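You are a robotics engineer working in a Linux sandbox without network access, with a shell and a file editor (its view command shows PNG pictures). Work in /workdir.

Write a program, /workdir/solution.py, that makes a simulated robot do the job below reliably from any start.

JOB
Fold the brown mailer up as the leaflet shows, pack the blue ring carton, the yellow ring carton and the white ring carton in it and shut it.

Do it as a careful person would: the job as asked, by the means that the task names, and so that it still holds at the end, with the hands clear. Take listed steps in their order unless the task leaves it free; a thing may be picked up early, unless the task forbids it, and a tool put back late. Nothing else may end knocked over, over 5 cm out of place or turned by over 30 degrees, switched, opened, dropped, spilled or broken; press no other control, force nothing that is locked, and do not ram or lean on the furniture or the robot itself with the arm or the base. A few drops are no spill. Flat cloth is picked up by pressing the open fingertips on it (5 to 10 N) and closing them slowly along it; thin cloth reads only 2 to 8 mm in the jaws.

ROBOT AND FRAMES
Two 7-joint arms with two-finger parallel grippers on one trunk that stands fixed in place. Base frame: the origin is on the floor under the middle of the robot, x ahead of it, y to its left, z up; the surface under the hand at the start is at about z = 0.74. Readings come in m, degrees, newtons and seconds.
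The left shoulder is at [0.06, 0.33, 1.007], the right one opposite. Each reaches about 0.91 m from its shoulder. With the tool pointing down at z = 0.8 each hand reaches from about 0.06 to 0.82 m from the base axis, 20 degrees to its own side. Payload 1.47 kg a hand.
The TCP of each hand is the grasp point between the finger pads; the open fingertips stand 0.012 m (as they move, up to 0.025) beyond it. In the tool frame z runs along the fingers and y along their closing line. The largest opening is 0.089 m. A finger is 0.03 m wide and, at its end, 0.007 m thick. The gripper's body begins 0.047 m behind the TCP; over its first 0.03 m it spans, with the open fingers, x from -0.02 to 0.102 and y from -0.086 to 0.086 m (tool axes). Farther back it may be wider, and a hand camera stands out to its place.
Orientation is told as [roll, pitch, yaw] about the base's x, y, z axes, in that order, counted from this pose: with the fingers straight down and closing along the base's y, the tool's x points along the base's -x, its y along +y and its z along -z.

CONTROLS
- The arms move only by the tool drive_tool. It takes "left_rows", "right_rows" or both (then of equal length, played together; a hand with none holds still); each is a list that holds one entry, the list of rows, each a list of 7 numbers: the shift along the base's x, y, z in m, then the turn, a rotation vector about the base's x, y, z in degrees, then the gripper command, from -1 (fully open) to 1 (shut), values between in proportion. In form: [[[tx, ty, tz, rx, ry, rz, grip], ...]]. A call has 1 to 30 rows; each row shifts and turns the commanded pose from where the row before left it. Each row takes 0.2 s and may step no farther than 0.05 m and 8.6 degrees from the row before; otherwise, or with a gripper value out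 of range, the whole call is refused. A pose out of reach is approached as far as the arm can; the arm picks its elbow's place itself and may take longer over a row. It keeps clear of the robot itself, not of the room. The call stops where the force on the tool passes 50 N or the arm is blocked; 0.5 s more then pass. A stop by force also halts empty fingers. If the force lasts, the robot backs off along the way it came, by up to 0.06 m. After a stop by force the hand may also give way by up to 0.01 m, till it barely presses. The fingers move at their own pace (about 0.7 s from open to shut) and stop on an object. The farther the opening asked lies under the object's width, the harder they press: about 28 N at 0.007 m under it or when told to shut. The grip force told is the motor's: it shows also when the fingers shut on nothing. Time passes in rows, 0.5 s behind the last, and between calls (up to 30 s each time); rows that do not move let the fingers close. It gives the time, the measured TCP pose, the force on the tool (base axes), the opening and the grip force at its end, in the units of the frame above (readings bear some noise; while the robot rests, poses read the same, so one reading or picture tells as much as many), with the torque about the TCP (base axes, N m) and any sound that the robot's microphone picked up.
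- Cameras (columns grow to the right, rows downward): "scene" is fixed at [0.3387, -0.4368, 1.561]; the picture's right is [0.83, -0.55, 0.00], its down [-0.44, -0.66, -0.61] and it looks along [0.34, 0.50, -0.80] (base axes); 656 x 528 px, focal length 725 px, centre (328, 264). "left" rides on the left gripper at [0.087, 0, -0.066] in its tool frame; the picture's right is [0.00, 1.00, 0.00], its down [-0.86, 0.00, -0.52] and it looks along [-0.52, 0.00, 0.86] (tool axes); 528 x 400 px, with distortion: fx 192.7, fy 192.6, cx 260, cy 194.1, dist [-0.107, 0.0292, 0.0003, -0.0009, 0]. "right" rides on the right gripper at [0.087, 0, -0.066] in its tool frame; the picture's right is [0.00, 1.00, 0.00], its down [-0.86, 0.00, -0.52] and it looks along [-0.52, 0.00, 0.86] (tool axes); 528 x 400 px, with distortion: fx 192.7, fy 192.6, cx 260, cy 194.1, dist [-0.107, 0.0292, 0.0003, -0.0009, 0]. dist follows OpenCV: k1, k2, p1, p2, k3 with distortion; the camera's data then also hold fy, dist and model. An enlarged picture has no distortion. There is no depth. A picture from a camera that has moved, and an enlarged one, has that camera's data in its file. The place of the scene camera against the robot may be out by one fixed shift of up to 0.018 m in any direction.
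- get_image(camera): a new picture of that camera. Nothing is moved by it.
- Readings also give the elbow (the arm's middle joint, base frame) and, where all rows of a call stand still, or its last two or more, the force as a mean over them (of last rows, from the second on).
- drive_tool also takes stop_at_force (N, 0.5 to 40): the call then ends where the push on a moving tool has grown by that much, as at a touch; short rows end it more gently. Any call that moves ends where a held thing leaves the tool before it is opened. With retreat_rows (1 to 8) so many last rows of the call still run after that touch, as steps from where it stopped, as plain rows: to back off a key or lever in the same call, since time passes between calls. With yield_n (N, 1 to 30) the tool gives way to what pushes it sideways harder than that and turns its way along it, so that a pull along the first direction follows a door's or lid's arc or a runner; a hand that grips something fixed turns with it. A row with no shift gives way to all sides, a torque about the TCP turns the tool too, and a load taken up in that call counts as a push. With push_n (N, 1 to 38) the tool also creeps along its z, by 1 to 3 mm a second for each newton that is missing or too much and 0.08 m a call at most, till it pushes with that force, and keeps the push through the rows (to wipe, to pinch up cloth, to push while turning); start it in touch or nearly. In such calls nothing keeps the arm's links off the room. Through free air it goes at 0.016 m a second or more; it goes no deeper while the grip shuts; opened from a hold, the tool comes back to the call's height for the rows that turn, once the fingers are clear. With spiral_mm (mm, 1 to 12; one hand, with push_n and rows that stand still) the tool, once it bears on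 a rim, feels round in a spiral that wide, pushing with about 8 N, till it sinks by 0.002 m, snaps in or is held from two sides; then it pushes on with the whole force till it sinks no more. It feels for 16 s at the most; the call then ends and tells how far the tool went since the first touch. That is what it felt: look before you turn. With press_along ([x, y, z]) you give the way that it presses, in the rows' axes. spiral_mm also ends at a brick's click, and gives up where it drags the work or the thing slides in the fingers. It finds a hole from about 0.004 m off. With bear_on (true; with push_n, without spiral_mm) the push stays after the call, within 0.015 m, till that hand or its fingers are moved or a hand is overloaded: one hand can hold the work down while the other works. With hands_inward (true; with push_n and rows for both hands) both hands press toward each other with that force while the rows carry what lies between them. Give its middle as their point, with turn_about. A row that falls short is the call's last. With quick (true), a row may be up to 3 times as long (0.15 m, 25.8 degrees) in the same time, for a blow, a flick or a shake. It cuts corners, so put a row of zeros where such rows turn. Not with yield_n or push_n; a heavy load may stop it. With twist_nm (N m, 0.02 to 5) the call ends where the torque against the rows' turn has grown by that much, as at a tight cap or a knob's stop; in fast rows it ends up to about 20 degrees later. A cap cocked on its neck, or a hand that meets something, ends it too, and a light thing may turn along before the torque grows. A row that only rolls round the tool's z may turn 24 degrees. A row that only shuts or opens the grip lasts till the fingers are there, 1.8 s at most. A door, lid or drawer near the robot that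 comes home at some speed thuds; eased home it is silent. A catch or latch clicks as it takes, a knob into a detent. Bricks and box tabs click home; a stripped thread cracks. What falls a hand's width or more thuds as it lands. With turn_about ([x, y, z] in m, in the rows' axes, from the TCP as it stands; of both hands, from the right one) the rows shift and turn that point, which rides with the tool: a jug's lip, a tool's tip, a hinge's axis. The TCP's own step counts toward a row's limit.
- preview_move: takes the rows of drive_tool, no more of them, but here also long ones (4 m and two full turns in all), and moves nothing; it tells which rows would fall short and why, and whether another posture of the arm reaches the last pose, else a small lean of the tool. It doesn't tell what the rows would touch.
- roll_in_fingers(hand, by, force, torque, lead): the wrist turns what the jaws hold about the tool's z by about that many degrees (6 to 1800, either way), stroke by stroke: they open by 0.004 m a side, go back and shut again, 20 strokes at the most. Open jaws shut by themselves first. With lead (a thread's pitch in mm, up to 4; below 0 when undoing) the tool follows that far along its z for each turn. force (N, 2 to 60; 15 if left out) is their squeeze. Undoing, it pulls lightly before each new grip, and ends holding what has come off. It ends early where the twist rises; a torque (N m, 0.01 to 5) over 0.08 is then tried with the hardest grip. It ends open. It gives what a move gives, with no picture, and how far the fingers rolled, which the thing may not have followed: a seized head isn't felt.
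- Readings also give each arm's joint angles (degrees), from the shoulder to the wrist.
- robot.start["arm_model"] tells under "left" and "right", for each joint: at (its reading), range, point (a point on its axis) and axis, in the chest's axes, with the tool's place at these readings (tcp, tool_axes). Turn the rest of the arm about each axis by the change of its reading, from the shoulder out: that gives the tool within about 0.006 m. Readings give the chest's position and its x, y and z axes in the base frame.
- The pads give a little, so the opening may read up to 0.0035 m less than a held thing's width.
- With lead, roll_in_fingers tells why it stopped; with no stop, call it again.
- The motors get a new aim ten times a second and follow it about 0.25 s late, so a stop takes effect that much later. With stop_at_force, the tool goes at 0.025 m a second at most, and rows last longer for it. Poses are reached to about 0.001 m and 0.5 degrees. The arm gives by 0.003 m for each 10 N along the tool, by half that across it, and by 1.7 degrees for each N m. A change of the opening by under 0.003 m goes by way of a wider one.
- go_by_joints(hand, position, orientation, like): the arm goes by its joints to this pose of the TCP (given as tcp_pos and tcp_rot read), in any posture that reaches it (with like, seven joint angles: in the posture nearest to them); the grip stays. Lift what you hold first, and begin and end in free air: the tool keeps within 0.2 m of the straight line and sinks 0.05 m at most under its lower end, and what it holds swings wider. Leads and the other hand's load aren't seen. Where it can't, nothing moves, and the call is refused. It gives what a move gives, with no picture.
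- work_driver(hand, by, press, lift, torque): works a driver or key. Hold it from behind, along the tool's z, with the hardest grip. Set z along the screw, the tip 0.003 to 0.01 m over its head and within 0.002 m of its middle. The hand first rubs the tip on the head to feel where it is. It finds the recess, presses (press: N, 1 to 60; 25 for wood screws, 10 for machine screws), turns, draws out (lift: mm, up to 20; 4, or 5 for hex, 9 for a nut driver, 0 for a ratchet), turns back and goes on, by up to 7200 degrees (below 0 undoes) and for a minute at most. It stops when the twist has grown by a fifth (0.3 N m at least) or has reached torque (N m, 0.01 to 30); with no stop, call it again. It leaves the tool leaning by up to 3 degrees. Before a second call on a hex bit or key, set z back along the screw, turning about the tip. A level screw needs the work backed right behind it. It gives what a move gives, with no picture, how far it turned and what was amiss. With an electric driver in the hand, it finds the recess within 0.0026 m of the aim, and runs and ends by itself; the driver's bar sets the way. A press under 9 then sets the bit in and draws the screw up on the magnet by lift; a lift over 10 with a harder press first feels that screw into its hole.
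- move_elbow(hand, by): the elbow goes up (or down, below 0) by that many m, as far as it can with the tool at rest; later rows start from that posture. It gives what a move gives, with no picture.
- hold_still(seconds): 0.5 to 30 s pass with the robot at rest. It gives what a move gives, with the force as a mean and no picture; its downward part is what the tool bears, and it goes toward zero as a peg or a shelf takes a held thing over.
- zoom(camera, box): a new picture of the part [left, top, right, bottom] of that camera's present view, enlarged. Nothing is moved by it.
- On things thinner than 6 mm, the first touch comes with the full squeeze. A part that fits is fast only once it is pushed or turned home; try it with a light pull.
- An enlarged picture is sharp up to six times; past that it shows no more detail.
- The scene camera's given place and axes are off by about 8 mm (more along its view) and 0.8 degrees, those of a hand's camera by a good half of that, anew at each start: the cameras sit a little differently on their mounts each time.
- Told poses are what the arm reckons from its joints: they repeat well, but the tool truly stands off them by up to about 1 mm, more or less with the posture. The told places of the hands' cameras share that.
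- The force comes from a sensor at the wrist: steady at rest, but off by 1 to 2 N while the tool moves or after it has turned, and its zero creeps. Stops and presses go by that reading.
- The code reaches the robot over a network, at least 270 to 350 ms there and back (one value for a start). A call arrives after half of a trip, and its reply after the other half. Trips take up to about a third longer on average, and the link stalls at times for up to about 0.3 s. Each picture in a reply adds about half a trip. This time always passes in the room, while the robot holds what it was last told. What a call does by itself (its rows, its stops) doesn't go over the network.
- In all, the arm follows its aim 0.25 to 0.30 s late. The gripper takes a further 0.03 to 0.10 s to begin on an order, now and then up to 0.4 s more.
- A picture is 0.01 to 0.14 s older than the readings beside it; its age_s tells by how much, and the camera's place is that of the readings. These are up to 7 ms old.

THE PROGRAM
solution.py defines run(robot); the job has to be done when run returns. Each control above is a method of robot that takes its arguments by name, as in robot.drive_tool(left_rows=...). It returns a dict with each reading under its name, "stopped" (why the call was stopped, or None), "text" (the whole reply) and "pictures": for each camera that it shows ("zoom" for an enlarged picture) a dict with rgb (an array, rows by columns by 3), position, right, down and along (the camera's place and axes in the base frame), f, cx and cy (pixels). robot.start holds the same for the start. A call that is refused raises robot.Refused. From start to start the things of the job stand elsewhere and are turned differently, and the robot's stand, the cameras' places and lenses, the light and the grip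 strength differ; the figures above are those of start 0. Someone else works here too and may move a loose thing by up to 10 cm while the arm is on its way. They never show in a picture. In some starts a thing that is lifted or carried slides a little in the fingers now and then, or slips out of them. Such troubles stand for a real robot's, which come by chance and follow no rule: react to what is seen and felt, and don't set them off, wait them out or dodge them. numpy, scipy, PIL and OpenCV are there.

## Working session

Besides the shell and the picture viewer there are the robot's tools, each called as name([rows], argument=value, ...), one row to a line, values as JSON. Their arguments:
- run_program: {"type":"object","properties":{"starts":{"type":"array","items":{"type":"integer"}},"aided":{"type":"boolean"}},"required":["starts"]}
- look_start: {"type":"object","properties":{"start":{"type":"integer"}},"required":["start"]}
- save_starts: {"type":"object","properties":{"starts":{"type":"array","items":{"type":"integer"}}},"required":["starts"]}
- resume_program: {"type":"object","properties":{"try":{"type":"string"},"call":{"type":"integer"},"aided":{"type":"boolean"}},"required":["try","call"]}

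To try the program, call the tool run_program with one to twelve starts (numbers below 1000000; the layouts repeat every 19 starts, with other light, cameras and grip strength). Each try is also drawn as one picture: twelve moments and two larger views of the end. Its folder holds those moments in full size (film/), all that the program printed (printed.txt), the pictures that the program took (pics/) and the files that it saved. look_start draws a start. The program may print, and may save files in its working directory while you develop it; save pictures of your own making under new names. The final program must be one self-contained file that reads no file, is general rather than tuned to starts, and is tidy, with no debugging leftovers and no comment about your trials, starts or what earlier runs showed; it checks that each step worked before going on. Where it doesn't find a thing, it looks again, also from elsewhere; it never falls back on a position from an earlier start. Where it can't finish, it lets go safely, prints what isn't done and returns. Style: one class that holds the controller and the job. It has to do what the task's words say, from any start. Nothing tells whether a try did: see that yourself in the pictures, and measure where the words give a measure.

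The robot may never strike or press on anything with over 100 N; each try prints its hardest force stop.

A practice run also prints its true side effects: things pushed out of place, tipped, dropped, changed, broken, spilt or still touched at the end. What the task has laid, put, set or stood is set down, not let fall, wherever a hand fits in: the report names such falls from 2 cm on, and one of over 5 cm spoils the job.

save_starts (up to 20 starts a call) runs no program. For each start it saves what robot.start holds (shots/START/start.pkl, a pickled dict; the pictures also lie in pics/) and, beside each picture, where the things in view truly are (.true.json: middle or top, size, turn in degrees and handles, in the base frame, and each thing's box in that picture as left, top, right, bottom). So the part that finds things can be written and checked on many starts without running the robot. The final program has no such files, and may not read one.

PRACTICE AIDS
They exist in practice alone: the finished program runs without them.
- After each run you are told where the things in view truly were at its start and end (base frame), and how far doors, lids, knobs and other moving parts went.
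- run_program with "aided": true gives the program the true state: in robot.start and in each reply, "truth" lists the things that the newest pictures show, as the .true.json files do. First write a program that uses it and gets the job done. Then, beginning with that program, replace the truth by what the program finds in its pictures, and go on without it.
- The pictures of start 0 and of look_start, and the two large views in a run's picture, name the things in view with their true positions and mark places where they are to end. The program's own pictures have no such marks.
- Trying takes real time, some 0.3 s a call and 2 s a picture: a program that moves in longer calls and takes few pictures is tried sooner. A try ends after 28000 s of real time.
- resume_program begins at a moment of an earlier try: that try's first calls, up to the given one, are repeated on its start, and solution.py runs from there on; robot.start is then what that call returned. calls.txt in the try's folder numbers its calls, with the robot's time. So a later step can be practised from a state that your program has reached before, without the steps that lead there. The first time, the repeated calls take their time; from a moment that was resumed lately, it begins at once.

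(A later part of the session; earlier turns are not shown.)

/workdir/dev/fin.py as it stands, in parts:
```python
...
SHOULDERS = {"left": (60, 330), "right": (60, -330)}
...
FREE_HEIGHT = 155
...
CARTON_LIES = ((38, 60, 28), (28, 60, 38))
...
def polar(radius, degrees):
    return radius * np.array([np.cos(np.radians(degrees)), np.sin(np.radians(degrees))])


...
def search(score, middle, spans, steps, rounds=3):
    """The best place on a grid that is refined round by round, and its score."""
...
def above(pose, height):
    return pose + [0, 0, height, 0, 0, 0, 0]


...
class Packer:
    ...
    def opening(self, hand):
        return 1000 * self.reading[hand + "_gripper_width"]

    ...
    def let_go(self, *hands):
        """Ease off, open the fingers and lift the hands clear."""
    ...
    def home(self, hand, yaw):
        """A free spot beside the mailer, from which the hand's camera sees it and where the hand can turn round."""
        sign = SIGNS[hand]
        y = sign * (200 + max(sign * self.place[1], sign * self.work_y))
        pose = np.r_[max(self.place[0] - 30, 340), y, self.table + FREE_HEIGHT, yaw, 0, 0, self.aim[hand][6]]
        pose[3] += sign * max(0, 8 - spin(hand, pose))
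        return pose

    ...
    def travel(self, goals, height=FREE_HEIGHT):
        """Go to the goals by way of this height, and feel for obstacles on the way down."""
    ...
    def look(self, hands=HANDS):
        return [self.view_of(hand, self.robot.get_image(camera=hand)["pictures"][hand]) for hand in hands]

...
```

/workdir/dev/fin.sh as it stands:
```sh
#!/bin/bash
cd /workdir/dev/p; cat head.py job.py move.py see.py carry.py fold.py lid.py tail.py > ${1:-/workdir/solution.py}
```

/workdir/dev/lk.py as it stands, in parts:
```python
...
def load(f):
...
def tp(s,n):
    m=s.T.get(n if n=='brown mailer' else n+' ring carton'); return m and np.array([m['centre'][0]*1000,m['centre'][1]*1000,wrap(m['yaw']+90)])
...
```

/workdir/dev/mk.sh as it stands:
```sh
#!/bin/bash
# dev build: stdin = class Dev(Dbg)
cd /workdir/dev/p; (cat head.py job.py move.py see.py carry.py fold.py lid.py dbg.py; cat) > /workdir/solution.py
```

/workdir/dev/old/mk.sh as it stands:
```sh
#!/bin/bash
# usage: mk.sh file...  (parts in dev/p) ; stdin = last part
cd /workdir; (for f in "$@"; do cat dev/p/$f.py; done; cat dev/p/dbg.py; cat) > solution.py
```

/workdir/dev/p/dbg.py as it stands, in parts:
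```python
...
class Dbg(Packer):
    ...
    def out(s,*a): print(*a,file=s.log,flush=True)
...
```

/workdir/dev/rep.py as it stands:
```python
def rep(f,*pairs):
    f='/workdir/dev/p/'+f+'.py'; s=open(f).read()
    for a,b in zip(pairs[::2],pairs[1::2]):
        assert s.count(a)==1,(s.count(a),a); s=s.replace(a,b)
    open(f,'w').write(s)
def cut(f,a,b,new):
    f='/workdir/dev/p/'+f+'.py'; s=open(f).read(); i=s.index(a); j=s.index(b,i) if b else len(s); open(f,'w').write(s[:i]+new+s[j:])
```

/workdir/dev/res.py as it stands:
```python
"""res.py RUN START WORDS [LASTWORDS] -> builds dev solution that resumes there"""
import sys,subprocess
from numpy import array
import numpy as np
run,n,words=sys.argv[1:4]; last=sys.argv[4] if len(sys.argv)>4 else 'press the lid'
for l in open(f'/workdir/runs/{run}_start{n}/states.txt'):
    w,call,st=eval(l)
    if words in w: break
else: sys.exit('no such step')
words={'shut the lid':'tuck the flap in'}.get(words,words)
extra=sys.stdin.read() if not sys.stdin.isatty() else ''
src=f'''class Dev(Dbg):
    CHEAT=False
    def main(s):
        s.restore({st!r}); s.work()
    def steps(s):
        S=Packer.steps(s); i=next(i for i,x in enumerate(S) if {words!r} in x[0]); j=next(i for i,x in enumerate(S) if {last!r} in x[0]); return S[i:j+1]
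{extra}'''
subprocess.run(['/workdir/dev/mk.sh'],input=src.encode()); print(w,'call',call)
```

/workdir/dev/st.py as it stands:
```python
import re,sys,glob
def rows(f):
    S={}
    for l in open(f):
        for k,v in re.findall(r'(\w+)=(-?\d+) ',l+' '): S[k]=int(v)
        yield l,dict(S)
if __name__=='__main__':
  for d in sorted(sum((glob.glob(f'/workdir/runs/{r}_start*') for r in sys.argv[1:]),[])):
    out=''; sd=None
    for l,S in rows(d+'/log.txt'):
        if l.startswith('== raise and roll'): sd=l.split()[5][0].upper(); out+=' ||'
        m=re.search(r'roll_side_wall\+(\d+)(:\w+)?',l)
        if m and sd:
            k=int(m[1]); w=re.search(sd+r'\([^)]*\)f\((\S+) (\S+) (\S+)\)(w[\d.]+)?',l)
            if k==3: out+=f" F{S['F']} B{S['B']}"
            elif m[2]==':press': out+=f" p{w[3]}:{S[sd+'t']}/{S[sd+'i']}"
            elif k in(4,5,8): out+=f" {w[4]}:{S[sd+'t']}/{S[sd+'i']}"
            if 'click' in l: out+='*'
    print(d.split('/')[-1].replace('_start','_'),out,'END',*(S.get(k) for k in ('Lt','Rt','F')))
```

```bash
cd /workdir/runs && sed -n 183,208p 052_start112/log.txt | grep -v "travel\|let_go" | cut -c1-200; echo; sed -n 166,201p 052_start105/log.txt | grep -v "travel\|let_go"| cut -c1-200; cd ../dev; cat sq3.py; python sq3.py 052; python sq3.py 043; python sq3.py 042; python sq3.py 038
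```

```text
189 square_walls+4 t415 L(-93 6 31)f(0 1 0)w3.2 M(1 1 2)1/0 Lfe=89 Lbe=89 Lo=34 
190 square_walls+5:pinch t421 L(-93 6 31)f(0 1 0)w3.2 M(1 1 1)1/0 
191 square_walls+6:shift t424 L(-91 4 16)f(0 -2 16)w2.7 F=91 B=72 Lfe=90 Lbe=90 
192 hold_height+6:shift t425 L(-90 4 9)f(-1 -4 23)w3.2 M(1 1 1)-0/0 F=92 B=80 
193 hold_height+6:shift t427 L(-90 4 6)f(-2 -5 22)w3.2 B=84 
194 square_walls+8:grip t429 L(-90 4 6)f(-2 -4 23)w3.2 R(55 -57 22)f(0 0 0)w30.0 M(2 -1 2)-0/0 
197 square_walls+10:press t438 L(-90 4 5)f(-1 -2 20)w3.2 R(11 0 5)f(1 -4 26)w7.6 M(2 0 1)-0/0 
198 square_walls+10:press t439 L(-90 4 5)f(-1 -3 21)w3.2 R(11 0 5)f(-1 -1 23)w7.3 Lo=33 
199 square_walls+10:press t440 L(-90 5 5)f(-1 -2 20)w3.2 R(11 0 5)f(0 -1 26)w7.6 
200 square_walls+13 t442 L(-91 4 7)f(1 4 0)w3.2 R(11 0 5)f(0 -2 27)w7.6 M(1 1 1)-0/0 F=91 Lbe=89 Lo=30 
201 hold_height+6:shift t444 L(-92 4 8)f(1 3 0)w3.2 R(11 0 5)f(1 -2 27)w7.6 F=89 B=81 
202 hold_height+6:shift t445 L(-92 4 8)f(1 3 0)w3.2 R(11 0 5)f(1 -2 27)w7.6 
210 square_walls+17 t465 R(92 1 18)f(0 0 0)w10.0 Rfe=89 Rbe=89 
211 square_walls+18:press t468 R(92 2 3)f(1 -2 17)w10.5 M(1 1 3)-0/1 
212 square_walls+18:press t470 R(92 2 3)f(2 -2 21)w10.5 
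213 square_walls+19:pinch t476 R(91 3 3)f(1 -2 21)w3.5 Rfe=93 Rbe=93 

170 square_walls+4 t393 L(-93 6 30)f(-1 0 0)w3.2 Lfe=90 Lbe=90 Lo=36 
171 square_walls+5:pinch t399 L(-93 6 30)f(0 0 0)w3.2 
172 square_walls+6:shift t402 L(-91 4 17)f(-2 -3 16)w3.2 M(0 0 1)-1/0 F=91 B=77 Lfe=91 Lbe=91 
173 hold_height+6:shift t404 L(-90 4 10)f(-3 -7 26)w3.2 M(1 -1 1)-1/0 F=92 B=84 
174 hold_height+6:shift t405 L(-90 4 5)f(-2 -6 26)w3.2 B=90 
175 hold_height+6:shift t407 L(-90 4 5)f(-2 -6 25)w3.2 
176 hold_height+6:shift t408 L(-90 4 5)f(-1 -5 22)w3.2 M(1 0 1)-1/0 Lo=34 
177 hold_height+6:shift t410 L(-90 4 5)f(-1 -4 19)w3.2 
178 square_walls+8:grip t412 L(-90 4 5)f(-1 -4 19)w3.2 R(55 -57 22)f(0 0 0)w29.9 M(1 -1 1)-1/0 Lo=33 
181 square_walls+10:press t420 L(-90 4 5)f(-1 -2 18)w3.2 R(11 -1 5)f(1 -3 20) Lo=32 
182 square_walls+10:press t421 L(-90 4 5)f(0 -1 18)w3.2 R(11 -1 5)f(1 -3 23) 
183 square_walls+10:press t423 L(-90 4 4)f(0 -2 17)w3.2 R(11 -1 5)f(0 0 23) 
184 hold_height+6:shift t424 L(-90 4 4)f(0 -2 15)w3.2 R(11 -1 5)f(0 0 23) 
185 hold_height+6:shift t426 L(-90 4 4)f(1 -1 13)w3.2 R(11 -1 5)f(0 -1 23) 
186 hold_height+6:shift t427 L(-90 4 4)f(1 0 12)w3.2 R(11 -1 5)f(0 0 23) Lo=31 
187 hold_height+6:shift t429 L(-91 4 4)f(1 2 9)w3.2 R(11 -1 5)f(0 -1 23) 
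188 hold_height+6:shift t430 L(-91 4 4)f(2 3 6)w3.2 R(11 -1 5)f(0 -1 23) Lo=30 
189 square_walls+13 t432 L(-91 4 5)f(0 2 0)w3.2 R(11 -1 5)f(0 -1 23) 
190 hold_height+6:shift t433 L(-91 4 5)f(-1 1 0)w3.2 R(11 -1 5)f(0 -1 23) F=92 Lbe=90 
191 hold_height+6:shift t435 L(-91 4 6)f(0 1 0)w3.2 R(11 -1 5)f(0 -1 24) B=89 
200 square_walls+17 t457 R(93 2 18)f(0 0 0)w9.9 M(1 0 2)0/0 Rfe=87 Rbe=87 
201 square_walls+18:press t460 R(93 2 3)f(2 -3 16)w9.9 
202 square_walls+18:press t461 R(93 2 3)f(1 -1 18)w9.6 
203 square_walls+18:press t463 R(93 2 3)f(2 -2 22)w9.9 
204 square_walls+19:pinch t465 R(93 3 3)f(3 -2 21)w2.9 Rfe=90 Rbe=90 
import sys,glob,re,numpy as np
from st import rows
R=[]
for d in sorted(sum((glob.glob(f'/workdir/runs/{r}_start*') for r in sys.argv[1:]),[])):
    M=None; got={}
    for l,S in rows(d+'/log.txt'):
        m=re.search(r'M\((\S+) (\S+) (\S+)\)(\S+)/(\d+)',l)
        if m: M=m.groups()
        m=re.search(r'^(\d+) square_walls\+(\d+)',l)
        if m and int(m[2]) not in got:
            w=re.search(r'L\((\S+) (\S+) (\S+)\)f\((\S+) (\S+) (\S+)\)(w[\d.]+)?',l)
            got[int(m[2])]=(w,S,M)
    if 6 in got:
        w4=got[4][0]; w5,S5,M5=got[5]; w6,S6,M6=got[6]
        slip=int(w5[3])-int(w6[3])-.88*(S6['B']-S5['B'])
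        R.append((slip,f"{d.split('start')[-1]:>3} slip{slip:.0f} M{' '.join(M5)} L{w5[1]},{w5[2]},{w5[3]} {w4[7]} {w5[7]} {w6[7]} e{S5['Lfe']}/{S5['Lbe']} F{w6[6]} Bmax{got[10][1]['B']}"))
for r in sorted(R): print(r[1])
122 slip-1 M1 1 1 -1 0 L-92,6,30 w2.9 w2.9 w3.5 e89/90 F31 Bmax90
113 slip1 M3 1 1 0 0 L-92,6,31 w3.2 w3.2 w3.5 e87/87 F5 Bmax92
110 slip1 M0 2 1 -1 0 L-93,6,30 w3.1 w3.1 w3.1 e89/88 F28 Bmax92
107 slip1 M0 1 2 -0 0 L-92,6,30 w3.1 w3.1 w3.1 e90/90 F22 Bmax92
108 slip1 M0 2 1 -0 0 L-92,6,31 w3.2 w3.2 w3.6 e90/89 F31 Bmax91
111 slip3 M-1 0 1 0 0 L-92,6,30 w3.2 w3.2 w3.2 e91/91 F20 Bmax91
109 slip3 M1 2 1 0 0 L-93,6,30 w3.2 w3.2 w3.2 e89/89 F15 Bmax91
115 slip5 M0 1 1 0 0 L-93,6,31 w3.2 w3.2 w3.2 e89/89 F5 Bmax86
105 slip5 M0 0 1 0 0 L-93,6,30 w3.2 w3.2 w3.2 e90/90 F16 Bmax90
114 slip7 M0 2 1 -0 0 L-92,6,31 w3.2 w3.2 w3.2 e90/90 F21 Bmax91
112 slip11 M1 1 1 1 0 L-93,6,31 w3.2 w3.2 w2.7 e89/89 F16 Bmax84
 90 slip2 M0 2 2 -0 0 L-92,6,31 w3.1 w3.1 w3.1 e90/90 F1 Bmax92
101 slip2 M1 2 1 0 0 L-92,6,30 w3.2 w3.2 w3.2 e89/89 F26 Bmax91
 88 slip2 M0 1 1 0 0 L-92,5,31 w3.2 w3.2 w3.2 e89/90 F30 Bmax92
 93 slip2 M2 3 1 -0 0 L-93,7,30 w3.3 w3.3 w3.6 e89/89 F29 Bmax92
 94 slip3 M0 1 1 0 0 L-93,6,31 w3.1 w3.1 w3.1 e90/90 F24 Bmax92
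104 slip3 M2 1 1 -0 0 L-92,6,31 w3.2 w3.2 w3.2 e88/88 F19 Bmax92
 92 slip5 M1 2 1 -0 0 L-92,6,30 w3.2 w3.2 w3.2 e90/90 F30 Bmax92
 89 slip5 M1 3 1 0 0 L-92,6,31 w3.2 w3.2 w3.2 e90/90 F18 Bmax90
 91 slip8 M-2 0 1 -0 0 L-93,6,31 w3.3 w3.3 w3.3 e91/92 F8 Bmax90
 84 slip1 M2 2 1 -0 0 L-93,6,30 w3.1 w3.1 w3.1 e88/88 F24 Bmax92
 86 slip2 M1 0 1 0 0 L-92,6,31 w3.1 w3.1 w3.1 e89/89 F31 Bmax92
 85 slip2 M2 2 1 -0 0 L-92,7,31 w3.1 w3.1 w3.1 e89/89 F30 Bmax92
 79 slip2 M0 0 1 1 0 L-92,6,30 w3.2 w3.2 w3.2 e90/90 F24 Bmax92
 80 slip2 M1 2 1 -0 0 L-93,6,30 w3.2 w3.2 w3.2 e88/88 F22 Bmax92
 78 slip2 M1 1 1 0 0 L-92,5,31 w3.2 w3.2 w3.2 e89/89 F24 Bmax92
 82 slip3 M2 3 1 -1 0 L-92,6,31 w3.2 w3.2 w3.2 e88/88 F30 Bmax92
 83 slip3 M0 1 1 0 0 L-93,6,31 w2.9 w2.9 w3.1 e90/90 F29 Bmax92
 76 slip3 M1 1 1 -0 0 L-93,6,30 w3.1 w3.1 w3.7 e88/88 F12 Bmax92
 81 slip4 M1 2 1 -0 0 L-92,6,31 w3.2 w3.2 w3.2 e88/88 F11 Bmax92
 77 slip4 M0 2 1 -0 0 L-93,6,31 w3.2 w3.2 w3.2 e89/89 F23 Bmax92
 87 slip5 M1 3 1 -0 0 L-93,6,32 w3.1 w3.1 w3.1 e88/88 F9 Bmax92
 51 slip1 M0 2 1 0 0 L-92,6,30 w3.3 w3.3 w3.3 e89/89 F24 Bmax92
 40 slip2 M3 2 1 -0 0 L-92,5,30 w3.1 w3.1 w3.1 e87/87 F24 Bmax92
 58 slip2 M2 1 1 0 0 L-92,6,30 w3.3 w3.3 w3.3 e89/89 F24 Bmax92
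 44 slip2 M3 2 1 -0 0 L-92,6,31 w3.2 w3.2 w3.2 e88/88 F9 Bmax92
 45 slip2 M0 2 2 0 0 L-93,6,31 w3.2 w3.2 w3.2 e89/89 F33 Bmax81
 62 slip3 M0 2 1 -1 0 L-93,6,31 w3.0 w3.0 w3.0 e90/90 F26 Bmax92
 47 slip3 M0 1 1 -0 0 L-93,6,31 w3.2 w3.2 w3.2 e89/89 F20 Bmax92
 54 slip3 M1 1 1 -0 0 L-92,7,31 w3.3 w3.3 w3.3 e89/89 F21 Bmax92
 53 slip3 M2 2 1 -0 0 L-92,6,31 w3.3 w3.3 w3.3 e88/88 F28 Bmax89
 48 slip6 M1 1 1 -0 0 L-93,6,31 w3.2 w3.2 w3.2 e90/90 F26 Bmax90
 49 slip7 M0 0 1 -0 0 L-93,6,31 w3.2 w3.2 w3.2 e89/89 F26 Bmax89
 60 slip8 M0 2 2 0 0 L-93,6,30 w3.2 w3.2 w2.9 e90/90 F7 Bmax88
```

```bash
cd /workdir/dev && cat > sq4.py <<'E'
import sys,glob,re,numpy as np
from st import rows
for d in sorted(sum((glob.glob(f'/workdir/runs/{r}_start*') for r in sys.argv[1:]),[])):
    on=False; out=[]; last=None
    for l,S in rows(d+'/log.txt'):
        if 'square_walls' in l and ':pinch' in l and not out: on=True
        if on and 'square_walls' in l and ':grip' in l: on=False; out.append('|')
        if on:
            w=re.search(r'L\((\S+) (\S+) (\S+)\)f\((\S+) (\S+) (\S+)\)(w[\d.]+)?',l)
            if w:
                t=f"z{w[3]}:{w[6]}N:B{S['B']}"
                if not last or w[3]!=last: out.append(t)
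                last=w[3]
        elif out and 'square_walls' in l and ':pinch' in l: out.append(f"F{S['F']} B{S['B']}"); break
    print(d.split('start')[-1],*out)
E
python sq4.py 052 043 042 038
```

```text
40 z30:0N:B68 z14:24N:B84 z10:24N:B89 z6:26N:B92 | F88 B88
44 z31:0N:B66 z6:9N:B92 | F86 B89
45 z31:0N:B67 z18:33N:B79 | F92 B82
47 z31:3N:B68 z11:20N:B87 z6:20N:B92 | F89 B89
48 z31:3N:B67 z14:26N:B80 z11:25N:B84 z9:25N:B87 z5:25N:B90 | F88 B86
49 z31:2N:B68 z13:26N:B81 z11:27N:B83 z9:27N:B86 z7:27N:B88 | F89 B86
51 z30:0N:B67 z16:24N:B82 z12:24N:B85 z8:24N:B90 z6:24N:B92 | F89 B89
53 z31:0N:B68 z18:28N:B79 z16:27N:B82 z14:26N:B84 z11:26N:B88 | F89 B89
54 z31:3N:B69 z11:21N:B88 z7:26N:B92 | F88 B88
58 z30:0N:B68 z13:24N:B85 z9:24N:B89 z6:27N:B92 | F88 B88
60 z30:0N:B69 z5:7N:B88 | F86 B84
62 z31:0N:B68 z13:26N:B85 z11:26N:B88 z9:26N:B90 z6:26N:B92 | F88 B88
76 z30:0N:B68 z6:12N:B92 | F72 B90
77 z31:0N:B68 z11:23N:B86 z6:23N:B92 | F88 B88
78 z31:0N:B68 z13:24N:B86 z7:26N:B92 z6:30N:B92 | F88 B88
79 z30:0N:B68 z14:24N:B84 z7:23N:B91 | F89 B89
80 z30:0N:B68 z13:22N:B85 z6:23N:B92 | F89 B89
81 z31:3N:B68 z6:11N:B92 | F87 B89
82 z31:3N:B66 z17:30N:B79 z12:29N:B85 z7:28N:B90 z6:28N:B92 | F88 B88
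83 z31:3N:B68 z16:29N:B82 z11:29N:B87 z6:28N:B92 | F88 B88
84 z30:0N:B67 z16:24N:B82 z9:24N:B89 z6:25N:B92 | F86 B86
85 z31:2N:B67 z16:30N:B82 z11:29N:B87 z7:28N:B92 z6:32N:B92 | F88 B87
86 z31:3N:B68 z18:31N:B81 z14:30N:B85 z9:30N:B90 z7:32N:B92 | F88 B88
87 z32:3N:B68 z6:9N:B92 | F87 B90
101 z30:0N:B65 z13:26N:B82 z8:26N:B88 z5:26N:B91 | F86 B85
103
104 z31:2N:B67 z13:19N:B84 z5:20N:B92 | F87 B86
88 z31:0N:B67 z18:30N:B79 z14:30N:B83 z9:29N:B89 z6:30N:B92 | F88 B88
89 z31:2N:B67 z12:18N:B83 z6:18N:B90 | F89 B87
90 z31:0N:B68 z25:1N:B73 z26:2N:B73 z85:0N:B73 z154:0N:B73 z70:0N:B73 z5:0N:B73 z8:0N:B73 z84:0N:B73 z121:0N:B73 z120:0N:B73 z30:0N:B73 z20:31N:B82 z16:31N:B86 z12:30N:B91 z10:35N:B92 | F88 B89
91 z31:0N:B69 z5:8N:B90 | F89 B88
92 z30:0N:B69 z13:30N:B83 z10:29N:B87 z5:29N:B92 | F89 B89
93 z30:0N:B69 z17:29N:B81 z13:29N:B86 z8:28N:B92 z6:31N:B92 | F88 B88
94 z31:0N:B68 z14:24N:B84 z7:23N:B92 z6:24N:B92 | F89 B89
105 z30:0N:B68 z17:16N:B77 z10:26N:B84 z5:26N:B90 | F91 B89
106
107 z30:0N:B67 z22:22N:B75 z12:20N:B85 z6:22N:B92 | F89 B89
108 z31:0N:B69 z27:31N:B72 z24:31N:B75 z21:31N:B78 z17:32N:B82 z14:31N:B86 z10:31N:B90 | F88 B88
109 z30:0N:B67 z16:15N:B79 z12:27N:B83 z8:29N:B88 z5:29N:B91 | F91 B90
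110 z30:0N:B66 z25:28N:B71 z20:27N:B77 z14:26N:B83 z7:25N:B91 z5:24N:B92 | F87 B87
111 z30:0N:B68 z17:20N:B79 z8:18N:B88 z6:19N:B91 | F91 B90
112 z31:0N:B67 z16:16N:B72 z9:23N:B80 z6:22N:B84 | F89 B81
113 z31:0N:B67 z12:5N:B88 z6:8N:B92 | F87 B89
114 z31:0N:B68 z18:21N:B75 z14:30N:B80 z9:29N:B86 z5:29N:B90 | F90 B89
115 z31:0N:B68 z11:5N:B85 z6:6N:B86 | F88 B83
122 z30:2N:B66 z29:31N:B68 z26:32N:B71 z22:31N:B74 z18:30N:B79 z14:30N:B83 z9:29N:B89 | F88 B88
```

```bash
cd /workdir/runs && ls 052_start109 | head -20 | tr '\n' ' '; echo; grep -H "left the tool" */log.txt | grep -v "TROUBLE\|let_go" | grep "park\|lay_in\|set_down" | cut -c1-150; echo; awk '/== clear the white/,/== look at/' 052_start115/log.txt | cut -c1-220
```

```text
calls.txt film film.png log.txt look002.pkl look007.pkl look012.pkl look015.pkl look023.pkl look029.pkl look037.pkl look041.pkl look049.pkl look056.pkl look062.pkl look070.pkl look098.pkl look117.pkl look140.pkl look159.pkl 
035_start15/log.txt:19 park+6 t46 L(-168 -83 50)f(0 0 0)w30.0 b(529 257 754 214 0)  <in row 9 (left hand): the held thing left the tool; the commanded
035_start15/log.txt:36 park+6 t73 L(-163 -94 51)f(0 0 0)w29.7 b(527 256 754 208 0)  <in row 7 (left hand): the held thing left the tool; the commanded
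037_start12/log.txt:44 park+7 t113 R(240 -261 50)f(3 0 0)w30.2 w(546 -310 754 -65 0)  <in row 15 (right hand): the held thing left the tool; the comma
037_start6/log.txt:33 park+7 t78 L(118 175 51)f(0 0 0)w32.5 y(534 314 754 117 0)  <in row 7 (left hand): the held thing left the tool; the commanded p
037_start6/log.txt:67 park+7 t151 R(-329 -120 51)f(0 -1 0)w33.3 w(506 -219 754 -86 0)  <in row 10 (right hand): the held thing left the tool; the comm
038_start45/log.txt:292 lay_in+11 t649 R(203 -44 51)f(0 0 0)w32.4 w(502 -187 754 268 0)  <in row 12 (right hand): the held thing left the tool; the co
038_start49/log.txt:269 lay_in+11 t621 L(-272 -21 52)f(2 -1 0)w30.4 b(450 365 754 97 0)  <in row 8 (left hand): the held thing left the tool; the comm
038_start53/log.txt:49 park+7 t128 R(277 79 51)f(1 -1 0)w29.7 w(658 -279 754 36 0)  <in row 15 (right hand): the held thing left the tool; the command
043_start90/log.txt:33 park+8 t81 L(12 -125 51)f(1 2 -1)w30.3 y(558 307 754 204 0)  <in row 7 (left hand): the held thing left the tool; the commanded
043_start93/log.txt:45 park+8 t110 R(312 -81 51)f(0 0 0)w29.7 w(459 -315 754 93 0)  <in row 18 (right hand): the held thing left the tool; the command
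043_start93/log.txt:258 lay_in+12 t558 L(-317 -26 51)f(0 0 -1)w29.7 b(450 369 754 87 0)  <in row 8 (left hand): the held thing left the tool; the comm
043_start94/log.txt:279 lay_in+12 t617 L(-225 -30 51)f(2 -1 0)w29.6 y(507 393 754 43 0)  <in row 16 (left hand): the held thing left the tool; the com
043_start94/log.txt:317 lay_in+12 t686 R(315 -49 51)f(0 -1 0)w29.9 w(500 -305 754 99 0)  <in row 9 (right hand): the held thing left the tool; the com
052_start106/log.txt:33 park+8 t82 L(-139 259 51)f(-1 0 -1)w29.6 y(726 183 754 112 0)  <in row 12 (left hand): the held thing left the tool; the comma
052_start106/log.txt:56 park+8 t132 L(-391 285 51)f(-1 2 0)w29.6 y(450 265 754 90 0)  <in row 24 (left hand): the held thing left the tool; the comman
052_start109/log.txt:287 lay_in+12 t631 L(-181 -13 87)f(0 -1 0)w30.4 y(509 244 754 186 0)  <in row 21 (left hand): the held thing left the tool; the c
052_start109/log.txt:302 lay_in+12 t656 L(-83 -13 87)f(1 -1 0)w32.3 y(510 167 770 148 90)  <in row 14 (left hand): the held thing left the tool; the c
052_start114/log.txt:19 park+8 t48 L(-261 59 51)f(-1 1 1)w30.0 b(483 277 754 266 0)  <in row 8 (left hand): the held thing left the tool; the commande
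052_start115/log.txt:34 park+9:set_down t86 L(-393 -148 31)f(0 0 0)w30.5 y(301 470 754 90 0)  <in row 8 (left hand): the held thing left the tool; the

== clear the white carton out of the way 44
45 approach+4:travel t102 R(244 24 155)f(0 0 0)w30.0 
47 approach+4:travel t108 R(365 103 155)f(0 0 0) 
48 approach+4:travel t111 R(365 103 102)f(0 0 0) 
  carton white (405 -335 -5) (38, 60, 28) 0.92 err(-0.2 3.0 -1.0)
50 pick+2:travel t114 R(365 103 102)f(0 0 0)w64.0 
51 pick+3 t120 R(365 103 12)f(0 0 0)w64.0 
52 pick+7:grip t122 R(365 103 12)f(0 0 0)w38.0 w(403 -335 756 -5 0) 
53 park+8 t127 R(381 10 49)f(0 0 0)w38.0 w(299 -320 792 88 1)  <in row 19 (right hand): the arm was blocked (forearm on something outside); the co>
TROUBLE stopped in row 19 (right hand): the arm was blocked (forearm on something outside); the commanded pose is now the measured one
56 park+8 t131 R(381 5 50)f(0 0 -1)w38.0 w(294 -319 793 90 1)  <in row 5 (right hand): the arm was blocked (forearm on something outside); the com>
57 <lambda>+0:let_go t132 L(-192 -67 156)f(0 1 0)w30.5 R(380 5 50)f(0 -1 -1)w38.0 
58 <lambda>+0:let_go t134 L(-192 -67 156)f(0 1 0)w30.5 R(381 6 51)f(0 0 0)w58.5 w(294 -319 754 88 0) 
59 <lambda>+0:let_go t135 L(-191 -67 156)f(0 1 0)w30.5 R(382 6 85)f(0 0 0)w58.5 
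60 inspect+2:travel t137 R(245 26 154)f(0 0 0)w58.5 
62 inspect+2:travel t141 L(-190 -66 155)f(0 1 0)w30.5 R(244 24 155)f(-1 0 0)w58.5 
  fit (366.3 44.1 -11.8) q0.98 err(1.3 1.1 0.2)
65 approach+4:travel t144 R(244 24 155)f(-1 0 0)w58.5 
67 approach+4:travel t148 R(369 8 154)f(-1 0 0) 
68 approach+4:travel t152 R(369 8 102)f(0 0 0) 
  carton white (294 -316 -92) (38, 60, 28) 0.80 err(-0.1 2.8 0.3)
70 pick+2:travel t154 R(356 0 103)f(0 0 0)w64.0 
71 pick+3 t159 R(356 1 13)f(0 0 0)w64.0 
72 pick+7:grip t161 R(356 0 12)f(0 0 0)w38.0 
73 park+8 t163 R(417 20 50)f(0 0 -1)w38.0 w(301 -383 793 90 0) 
74 park+9:set_down t167 R(417 20 11)f(0 0 0)w38.0 w(301 -383 754 90 0)  <in row 12 (right hand): the force on the tool changed by as much as was asked; the>
75 park+9:set_down t168 R(417 20 11)f(0 0 0)w45.2 
76 park+9:set_down t169 R(417 20 101)f(0 0 0)w45.2 
  carton white (300 -380 -90) (38, 60, 28) 0.79 err(-0.7 2.9 0.0)
78 park+10:travel t173 R(244 24 154)f(0 0 0)w45.2 
== look at the blank again 78
```

```bash
cd /workdir/dev && ls; python - <<'E'
L=[eval(l) for l in open('/workdir/runs/052_start115/rec.txt')]
for i in range(36,72):
    print(i,L[i][1])
E
grep -l "blocked" /workdir/runs/0[3-5]*/log.txt
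```

```text
base.py
cal.py
cal2.py
cam.py
ct.py
dl.py
e1.py
e2.py
exp.py
fb.py
fin.py
fin.sh
first_success.py
geo.py
gripview.py
lk.py
log.sh
m_cheat.py
m_early.py
m_real.py
mk.sh
mont.py
off.py
old
p
q1.py
rep.py
res.py
se.py
sg.py
sim.py
sq.py
sq2.py
sq3.py
sq4.py
st.py
tb.py
top.py
tr.py
two.sh
vt.py
wide.py
x_reopen.txt
ys.py
36 [[0.3865, -0.3343, 0.8523], [0.0, 29.8, 175.7], [-3.9, -29.4, -2.9, 179.1, -22.8, 0.5, 20.3]]
37 [[0.383, -0.3331, 0.8597], [0.0, 29.9, 175.1], [-2.3, -33.2, -3.7, 179.6, -22.1, 3.9, 20.6]]
38 [[0.3825, -0.3332, 0.7691], [0.0, 29.9, 175.1], [72.2, -21.3, -89.4, 162.5, -133.6, 17.3, 113.7]]
39 [[0.3805, -0.333, 0.7735], [0.0, 29.7, 175.1], [68.1, -20.4, -85.4, 162.9, -132.3, 16.0, 112.9]]
40 [[0.2984, -0.3427, 0.8102], [-0.7, 28.7, -92.3], [41.6, -64.0, -84.0, 165.0, -46.2, 57.1, -77.6]]
41 [[0.2975, -0.3412, 0.8105], [-1.0, 29.0, -92.7], [41.5, -64.0, -84.0, 165.1, -45.9, 57.0, -77.3]]
42 [[0.2941, -0.3416, 0.8113], [-1.1, 28.9, -90.8], [41.6, -64.0, -83.6, 164.8, -45.2, 58.3, -79.2]]
43 [[0.2941, -0.3414, 0.8116], [-1.1, 28.9, -90.8], [41.6, -64.1, -83.5, 164.8, -45.2, 58.4, -79.2]]
44 [[0.2949, -0.3407, 0.8095], [-1.2, 29.0, -91.3], [41.8, -63.7, -84.0, 165.0, -45.5, 57.5, -78.7]]
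45 [[0.2948, -0.3413, 0.8434], [-1.0, 28.8, -91.3], [38.8, -67.0, -75.1, 164.2, -39.5, 63.6, -77.9]]
46 [[0.3418, -0.201, 0.9154], [0.2, -0.1, -90.9], [69.8, -38.3, -42.1, 151.2, -28.2, 62.2, -40.6]]
47 [[0.34, -0.2002, 0.9166], [0.0, -0.2, -0.1], [43.2, -30.3, -17.5, 152.4, -10.5, 57.0, -146.2]]
48 [[0.34, -0.2002, 0.9167], [0.0, -0.2, -0.1], [43.2, -30.3, -17.5, 152.5, -10.5, 57.0, -146.1]]
49 [[0.3399, -0.1991, 0.9158], [-0.2, 0.3, -0.1], [43.4, -29.7, -17.5, 152.1, -10.2, 57.2, -146.2]]
50 [[0.3401, -0.1998, 0.9157], [-0.1, 0.0, -92.2], [25.5, -28.6, -0.6, 152.5, -0.3, 56.2, -62.6]]
51 [[0.2989, -0.3189, 0.9064], [-0.1, 0.2, -92.2], [14.9, -47.0, -12.2, 164.3, -9.8, 62.4, -76.8]]
52 [[0.2988, -0.3186, 0.8537], [-0.2, 0.0, -92.2], [14.4, -40.2, -13.7, 170.2, -11.5, 50.0, -76.5]]
53 [[0.2943, -0.3045, 0.8625], [-0.2, 0.0, -91.7], [16.3, -42.6, -11.7, 169.9, -9.9, 52.7, -74.6]]
54 [[0.2946, -0.3043, 0.7728], [-0.2, 0.0, -91.7], [16.6, -20.2, -14.4, 175.5, -11.8, 24.8, -74.5]]
55 [[0.294, -0.3042, 0.7767], [-0.2, 0.0, -91.7], [16.5, -21.8, -14.3, 175.5, -11.8, 26.3, -74.5]]
56 [[0.3011, -0.3683, 0.8145], [-0.1, 0.1, -90.0], [7.9, -31.3, -21.8, 172.2, -17.9, 38.8, -86.9]]
57 [[0.301, -0.3678, 0.7755], [-0.1, 0.1, -90.0], [9.0, -19.9, -23.8, 173.7, -18.2, 25.9, -87.1]]
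58 [[0.301, -0.3679, 0.7741], [-0.1, 0.1, -90.0], [9.1, -19.4, -23.9, 173.7, -18.2, 25.4, -87.1]]
59 [[0.3008, -0.3682, 0.864], [0.0, 0.1, -90.0], [8.2, -41.7, -19.5, 168.4, -16.1, 52.7, -86.7]]
60 [[0.3398, -0.1993, 0.9178], [0.2, -0.2, -90.0], [24.7, -29.0, 0.5, 152.4, 0.0, 56.5, -64.9]]
61 [[0.3399, -0.1997, 0.9179], [0.2, -0.1, -90.0], [24.7, -29.1, 0.4, 152.5, 0.0, 56.4, -65.0]]
62 [[0.3405, -0.1999, 0.9182], [0.2, 0.2, -0.1], [42.4, -30.0, -16.8, 152.0, -9.6, 57.4, -146.9]]
63 [[0.3404, -0.1999, 0.9183], [0.2, 0.2, -0.2], [42.3, -30.0, -16.8, 152.0, -9.6, 57.4, -146.8]]
64 [[0.4114, -0.1241, 0.8343], [-11.4, 0.0, -11.4], [45.4, 5.8, -11.5, 132.8, -8.9, 49.9, -128.5]]
65 [[0.4118, -0.1238, 0.799], [-11.3, -0.1, -11.5], [44.8, 10.5, -11.1, 134.1, -8.7, 43.9, -128.0]]
66 [[0.4117, -0.1242, 0.7731], [-11.3, -0.2, -11.5], [44.2, 14.2, -10.7, 134.7, -8.5, 39.7, -127.8]]
67 [[0.4117, -0.1238, 0.7653], [-10.8, 0.1, -12.0], [43.8, 15.3, -10.4, 134.8, -7.7, 38.3, -128.0]]
68 [[0.3927, -0.153, 0.7648], [-10.7, 0.0, 0.0], [42.0, 10.0, -10.4, 143.2, -13.3, 33.4, -136.8]]
69 [[0.3949, -0.1563, 0.8342], [-10.7, -0.1, 0.0], [41.4, -0.9, -9.8, 141.4, -13.1, 45.8, -138.7]]
70 [[0.3405, -0.1987, 0.9186], [-0.1, -0.1, 0.2], [39.1, -29.6, -13.3, 152.1, -7.9, 57.1, -148.4]]
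71 [[0.34, -0.2001, 0.9191], [-0.1, -0.2, -90.6], [23.5, -28.9, 1.4, 152.1, 0.7, 57.0, -65.0]]
/workdir/runs/052_start115/log.txt
```

```bash
cd /workdir/dev && cp -r p old/p_052 && python - <<'E'
from rep import rep
rep('head','CARTON_LIES = ((38, 60, 28), (28, 60, 38))','CARTON_LIES = ((38, 60, 28), (28, 60, 38), (38, 28, 60))',
'''def in_reach(hand, pose):
    return np.linalg.norm(pose[:2] + 4.3 * pose[4:6] - SHOULDERS[hand]) < 790 - 0.1 * pose[2]
''','''def stretch(hand, pose):
    """How far the wrist stands out from the shoulder at this pose."""
    return np.linalg.norm(pose[:2] + 4.3 * pose[4:6] - SHOULDERS[hand])


def in_reach(hand, pose):
    return stretch(hand, pose) < 790 - 0.1 * pose[2]
''')
rep('carry','''            for rank, pose in enumerate(pose for pose in poses if in_reach(hand, above(pose, FREE_HEIGHT))):
''','''            poses[1:] = [pose for pose in poses[1:] if stretch(hand, pose) > 270]
            for rank, pose in enumerate(pose for pose in poses if in_reach(hand, above(pose, FREE_HEIGHT))):
''',
'''axis=1).min() > 58:''','''axis=1).min() > 30 + self.cartons[colour].size[2]:''',
'''        """Carry the carton low to the table's edge, along that to a free spot, and set it down."""
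''','''        """Carry the carton low to the table's edge, along that to a free spot, and set it down; one on end is laid over."""
''',
'''        over = np.r_[spot - polar(12, yaw), height, yaw, turn @ lifted[4:6], lifted[6]]
''','''        lean = turn @ lifted[4:6] + polar(42 * self.on_end(colour), yaw)
        over = np.r_[spot - polar(12, yaw), height, yaw, lean, lifted[6]]
''',
'''    def in_the_way(self, colour):
        x, y, _ = self.cartons[colour].place
        return abs(y - self.work_y) < 345 or x > self.edge + 200

    def clear_away(self, colour):
        if self.in_the_way(colour):
''','''    def on_end(self, colour):
        return self.cartons[colour].size[2] > 50

    def in_the_way(self, colour):
        x, y, _ = self.cartons[colour].place
        return abs(y - self.work_y) < 345 or x > self.edge + 200

    def clear_away(self, colour):
        if self.in_the_way(colour) or self.cartons[colour].lost:
''',
'''        if self.opening(hand) > 50 or np.linalg''','''        if self.on_end(colour) or self.opening(hand) > 50 or np.linalg''')
rep('see','score=score - 0.08 * CARTON_LIES.index(size))','score=score - 0.08 * CARTON_LIES.index(size), lost=False)')
rep('job','''            self.cartons[colour].place = self.aim[hand][[0, 1, 3]]
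''','''            self.cartons[colour].place, self.cartons[colour].lost = self.aim[hand][[0, 1, 3]], True
''')
rep('dbg','size=z) for c','size=z,lost=False) for c','size=CARTON_LIES[0])','size=CARTON_LIES[0],lost=False)')
rep('fold','''        self.let_go(holder)
        self.travel({holder: self.pose((-97, 2, 18)''','''        self.let_go(holder)
        self.travel({holder: self.home(holder, self.aim[holder][3])})
        self.look([holder])
        self.travel({holder: self.pose((-97, 2, 18)''')
E
cat lk.py; python res.py 052 112 "roll the left side" "click the left" </dev/null
```

```text
"""load saved looks"""
import sys,pickle,glob,subprocess; sys.path.insert(0,'/workdir/dev')
subprocess.run(['/workdir/dev/fin.sh','/workdir/dev/fin.py'])
from fin import *
from PIL import Image
def load(f):
    d=pickle.load(open(f,'rb')); s=Packer.__new__(Packer); s.__dict__.update(d['state']); s.reading=d['reading']; s.load=None
    s.place=None if s.place is None else np.array(s.place); s.aim={h:np.array(v) for h,v in s.aim.items()}; s.camera_error={h:np.array(v) for h,v in s.camera_error.items()}
    s.cartons={c:SimpleNamespace(place=np.array(p),size=z) for c,(p,z) in s.cartons.items()}
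    if 'cast' not in d['state']: s.cast={h:colour_cast({'rgb':cv2.imdecode(p['rgb'],1)}) for h,p in pickle.load(open(f[:-7]+'002.pkl','rb'))['pics'].items()}
    V=[]
    for h,p in d['pics'].items():
        p['rgb']=cv2.imdecode(p['rgb'],1); v=s.view_of(h,p); v.raw=p['rgb']; V.append(v)
    s.T=d['T']; s.where=d['where']; s.name=f.split('runs/')[-1].replace('_start','_').replace('/look','/')[:-4]
    return s,V
def tp(s,n):
    m=s.T.get(n if n=='brown mailer' else n+' ring carton'); return m and np.array([m['centre'][0]*1000,m['centre'][1]*1000,wrap(m['yaw']+90)])
def F(run,n,call): return f'/workdir/runs/{run:03d}_start{n}/look{call:03d}.pkl'
def sheet(ims,cols=4,out='/workdir/view/m.png'):
    ims=list(ims); ims+=[ims[0]*0]*(-len(ims)%cols); Image.fromarray(np.vstack([np.hstack(ims[i:i+cols]) for i in range(0,len(ims),cols)])).save(out)
def crop(v,pt,r=90,size=300,tag='',im=None):
    u=project(v,np.array(pt,float)); k=size/2/r; im=cv2.warpAffine(v.raw if im is None else im,np.float32([[k,0,size/2-k*u[0]],[0,k,size/2-k*u[1]]]),(size,size),flags=cv2.INTER_CUBIC); cv2.putText(im,tag,(3,14),0,.45,(255,255,0)); return im
fm=lambda v,d=0:'('+' '.join(f'{x:.{d}f}' for x in v)+')'
raise and roll the left side wall call 173
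```

resume_program(try="052_start112", call=173, aided=true)

```text
start 112: the program ran to its end; ended at 529 s after 64 calls; force stops 0; side effects: none; picture: runs/053_start112/film.png
truly, at the start (base frame, m): brown mailer middle [0.52, -0.053, 0.742], turned -88.0 degrees; blue ring carton middle [0.551, 0.239, 0.754], turned 35.0 degrees; brown mailer inside top [0.524, -0.053, 0.743], turned -88.0 degrees; yellow ring carton middle [0.675, 0.116, 0.754], turned 172.0 degrees; white ring carton middle [0.726, -0.304, 0.754], turned 83.0 degrees; brown mailer right front ear middle [0.441, -0.174, 0.741], turned to 0.0 degrees (shut 90.0, open 0.0); brown mailer right outer wall middle [0.524, -0.177, 0.742], turned to 0.0 degrees (shut 90.0, open 0.0); brown mailer right wall top middle [0.526, -0.208, 0.742], turned to 0.0 degrees (shut 90.0, open 0.0); brown mailer right inner wall middle [0.527, -0.238, 0.742], turned to 0.0 degrees (shut 90.0, open 0.0); brown mailer front wall middle [0.435, -0.057, 0.741], turned to 0.0 degrees (shut 90.0, open 0.0); brown mailer right back ear middle [0.608, -0.168, 0.742], turned to 0.0 degrees (shut 90.0, open 0.0); brown mailer back wall middle [0.605, -0.05, 0.742], turned to -0.0 degrees (shut 90.0, open 0.0); brown mailer left inner wall middle [0.513, 0.131, 0.742], turned to 0.0 degrees (shut 90.0, open 0.0); brown mailer left front ear middle [0.432, 0.061, 0.742], turned to 0.0 degrees (shut 90.0, open 0.0); brown mailer left wall top middle [0.514, 0.101, 0.742], turned to 0.0 degrees (shut 90.0, open 0.0); brown mailer left outer wall middle [0.515, 0.07, 0.742], turned to 0.0 degrees (shut 90.0, open 0.0)
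truly, at the end (base frame, m): brown mailer middle [0.477, 0.001, 0.741], turned -88.0 degrees; blue ring carton middle [0.449, 0.379, 0.754], turned 0.0 degrees; brown mailer inside top [0.481, 0.001, 0.743], turned -88.0 degrees; yellow ring carton middle [0.45, 0.467, 0.754], turned -180.0 degrees; white ring carton middle [0.451, -0.378, 0.754], turned 0.0 degrees; brown mailer left lid wing middle [0.554, 0.108, 0.851], turned to 0.0 degrees (shut 90.0, open 0.0); brown mailer right lid wing middle [0.558, -0.101, 0.851], turned to 8.6 degrees (shut 90.0, open 0.0); brown mailer left wall top middle [0.474, 0.093, 0.797], turned to 90.2 degrees (shut 90.0, open 0.0); brown mailer right inner wall middle [0.484, -0.184, 0.742], turned to 0.0 degrees (shut 90.0, open 0.0); brown mailer right front ear middle [0.447, -0.095, 0.769], turned to 85.2 degrees (shut 90.0, open 0.0); brown mailer left outer wall middle [0.474, 0.097, 0.769], turned to 89.5 degrees (shut 90.0, open 0.0); brown mailer right wall top middle [0.483, -0.154, 0.742], turned to 0.1 degrees (shut 90.0, open 0.0); brown mailer left inner wall middle [0.474, 0.089, 0.769], turned to 89.0 degrees (shut 90.0, open 0.0); brown mailer left back ear middle [0.508, 0.094, 0.77], turned to 89.5 degrees (shut 90.0, open 0.0); brown mailer right back ear middle [0.515, -0.095, 0.77], turned to 80.9 degrees (shut 90.0, open 0.0); brown mailer right outer wall middle [0.482, -0.123, 0.741], turned to -0.0 degrees (shut 90.0, open 0.0)
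truly, parts that move: brown mailer right front ear turns from 90 (shut) to 0 (open) degrees: 0 at the start, -6.5 to 165.1 on the way, 85.2 at the end; brown mailer right outer wall turns from 90 (shut) to 0 (open) degrees: 0 at the start, 0 to 6.6 on the way, -0 at the end; brown mailer right wall top turns from 90 (shut) to 0 (open) degrees: 0 at the start, 0 to 0.2 on the way, 0.1 at the end; brown mailer right inner wall turns from 90 (shut) to 0 (open) degrees: 0 at the start, 0 to 0.1 on the way, 0 at the end; brown mailer front wall turns from 90 (shut) to 0 (open) degrees: 0 at the start, -2.9 to 138.4 on the way, 88.5 at the end; brown mailer right back ear turns from 90 (shut) to 0 (open) degrees: 0 at the start, -24.1 to 157.8 on the way, 80.9 at the end; brown mailer back wall turns from 90 (shut) to 0 (open) degrees: -0 at the start, -0.3 to 145.7 on the way, 85.9 at the end; brown mailer left inner wall turns from 90 (shut) to 0 (open) degrees: 0 at the start, 0 to 110.1 on the way, 89 at the end
The mailer is packed and shut.
```

```bash
cd /workdir/dev && python sq4.py 053; ls ../runs/053_start112/*.pkl; python - <<'E'
from lk import *
f=sorted(glob.glob('/workdir/runs/053_start112/look*.pkl'))[0]
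s,V=load(f); print(s.where, s.folds, s.firm, s.place, tp(s,'brown mailer'), s.T['brown mailer']['tilt'], s.T['brown mailer']['centre'], {k[13:]:v['now'] for k,v in s.T.items() if 'now' in v})
Image.fromarray(cv2.resize(V[0].raw,None,fx=1.6,fy=1.6,interpolation=cv2.INTER_CUBIC)).save('/workdir/view/m.png')
E
```

```text
112 z30:0N:B66 z19:20N:B74 z10:19N:B85 z6:20N:B90 | F89 B86
../runs/053_start112/look033.pkl
../runs/053_start112/look044.pkl
../runs/053_start112/look064.pkl
square_walls+17 {('back', 0): 75, ('lid', 0): 0, ('front', 0): 75, ('back ear', 1): 80, ('front ear', 1): 80, ('back ear', -1): 80, ('front ear', -1): 80} [('outer', 1), ('top', 1), ('inner', 1)] [4.7644e+02 4.0300e-01 1.4980e+00] [477.  -2.   1.] 0 [0.477, -0.002, 0.742] {'right front ear': 85.0, 'left inner wall': 1.3, 'left front ear': 90.1, 'right inner wall': 0.1, 'left wall top': 1.3, 'right wall top': 0.2, 'left lid wing': 0.0, 'left back ear': 90.0, 'right lid wing': 8.7, 'right back ear': 80.6, 'left outer wall': 29.7, 'front wall': 88.3, 'right outer wall': 0.5, 'back wall': 85.7, 'lid': -14.1}
```

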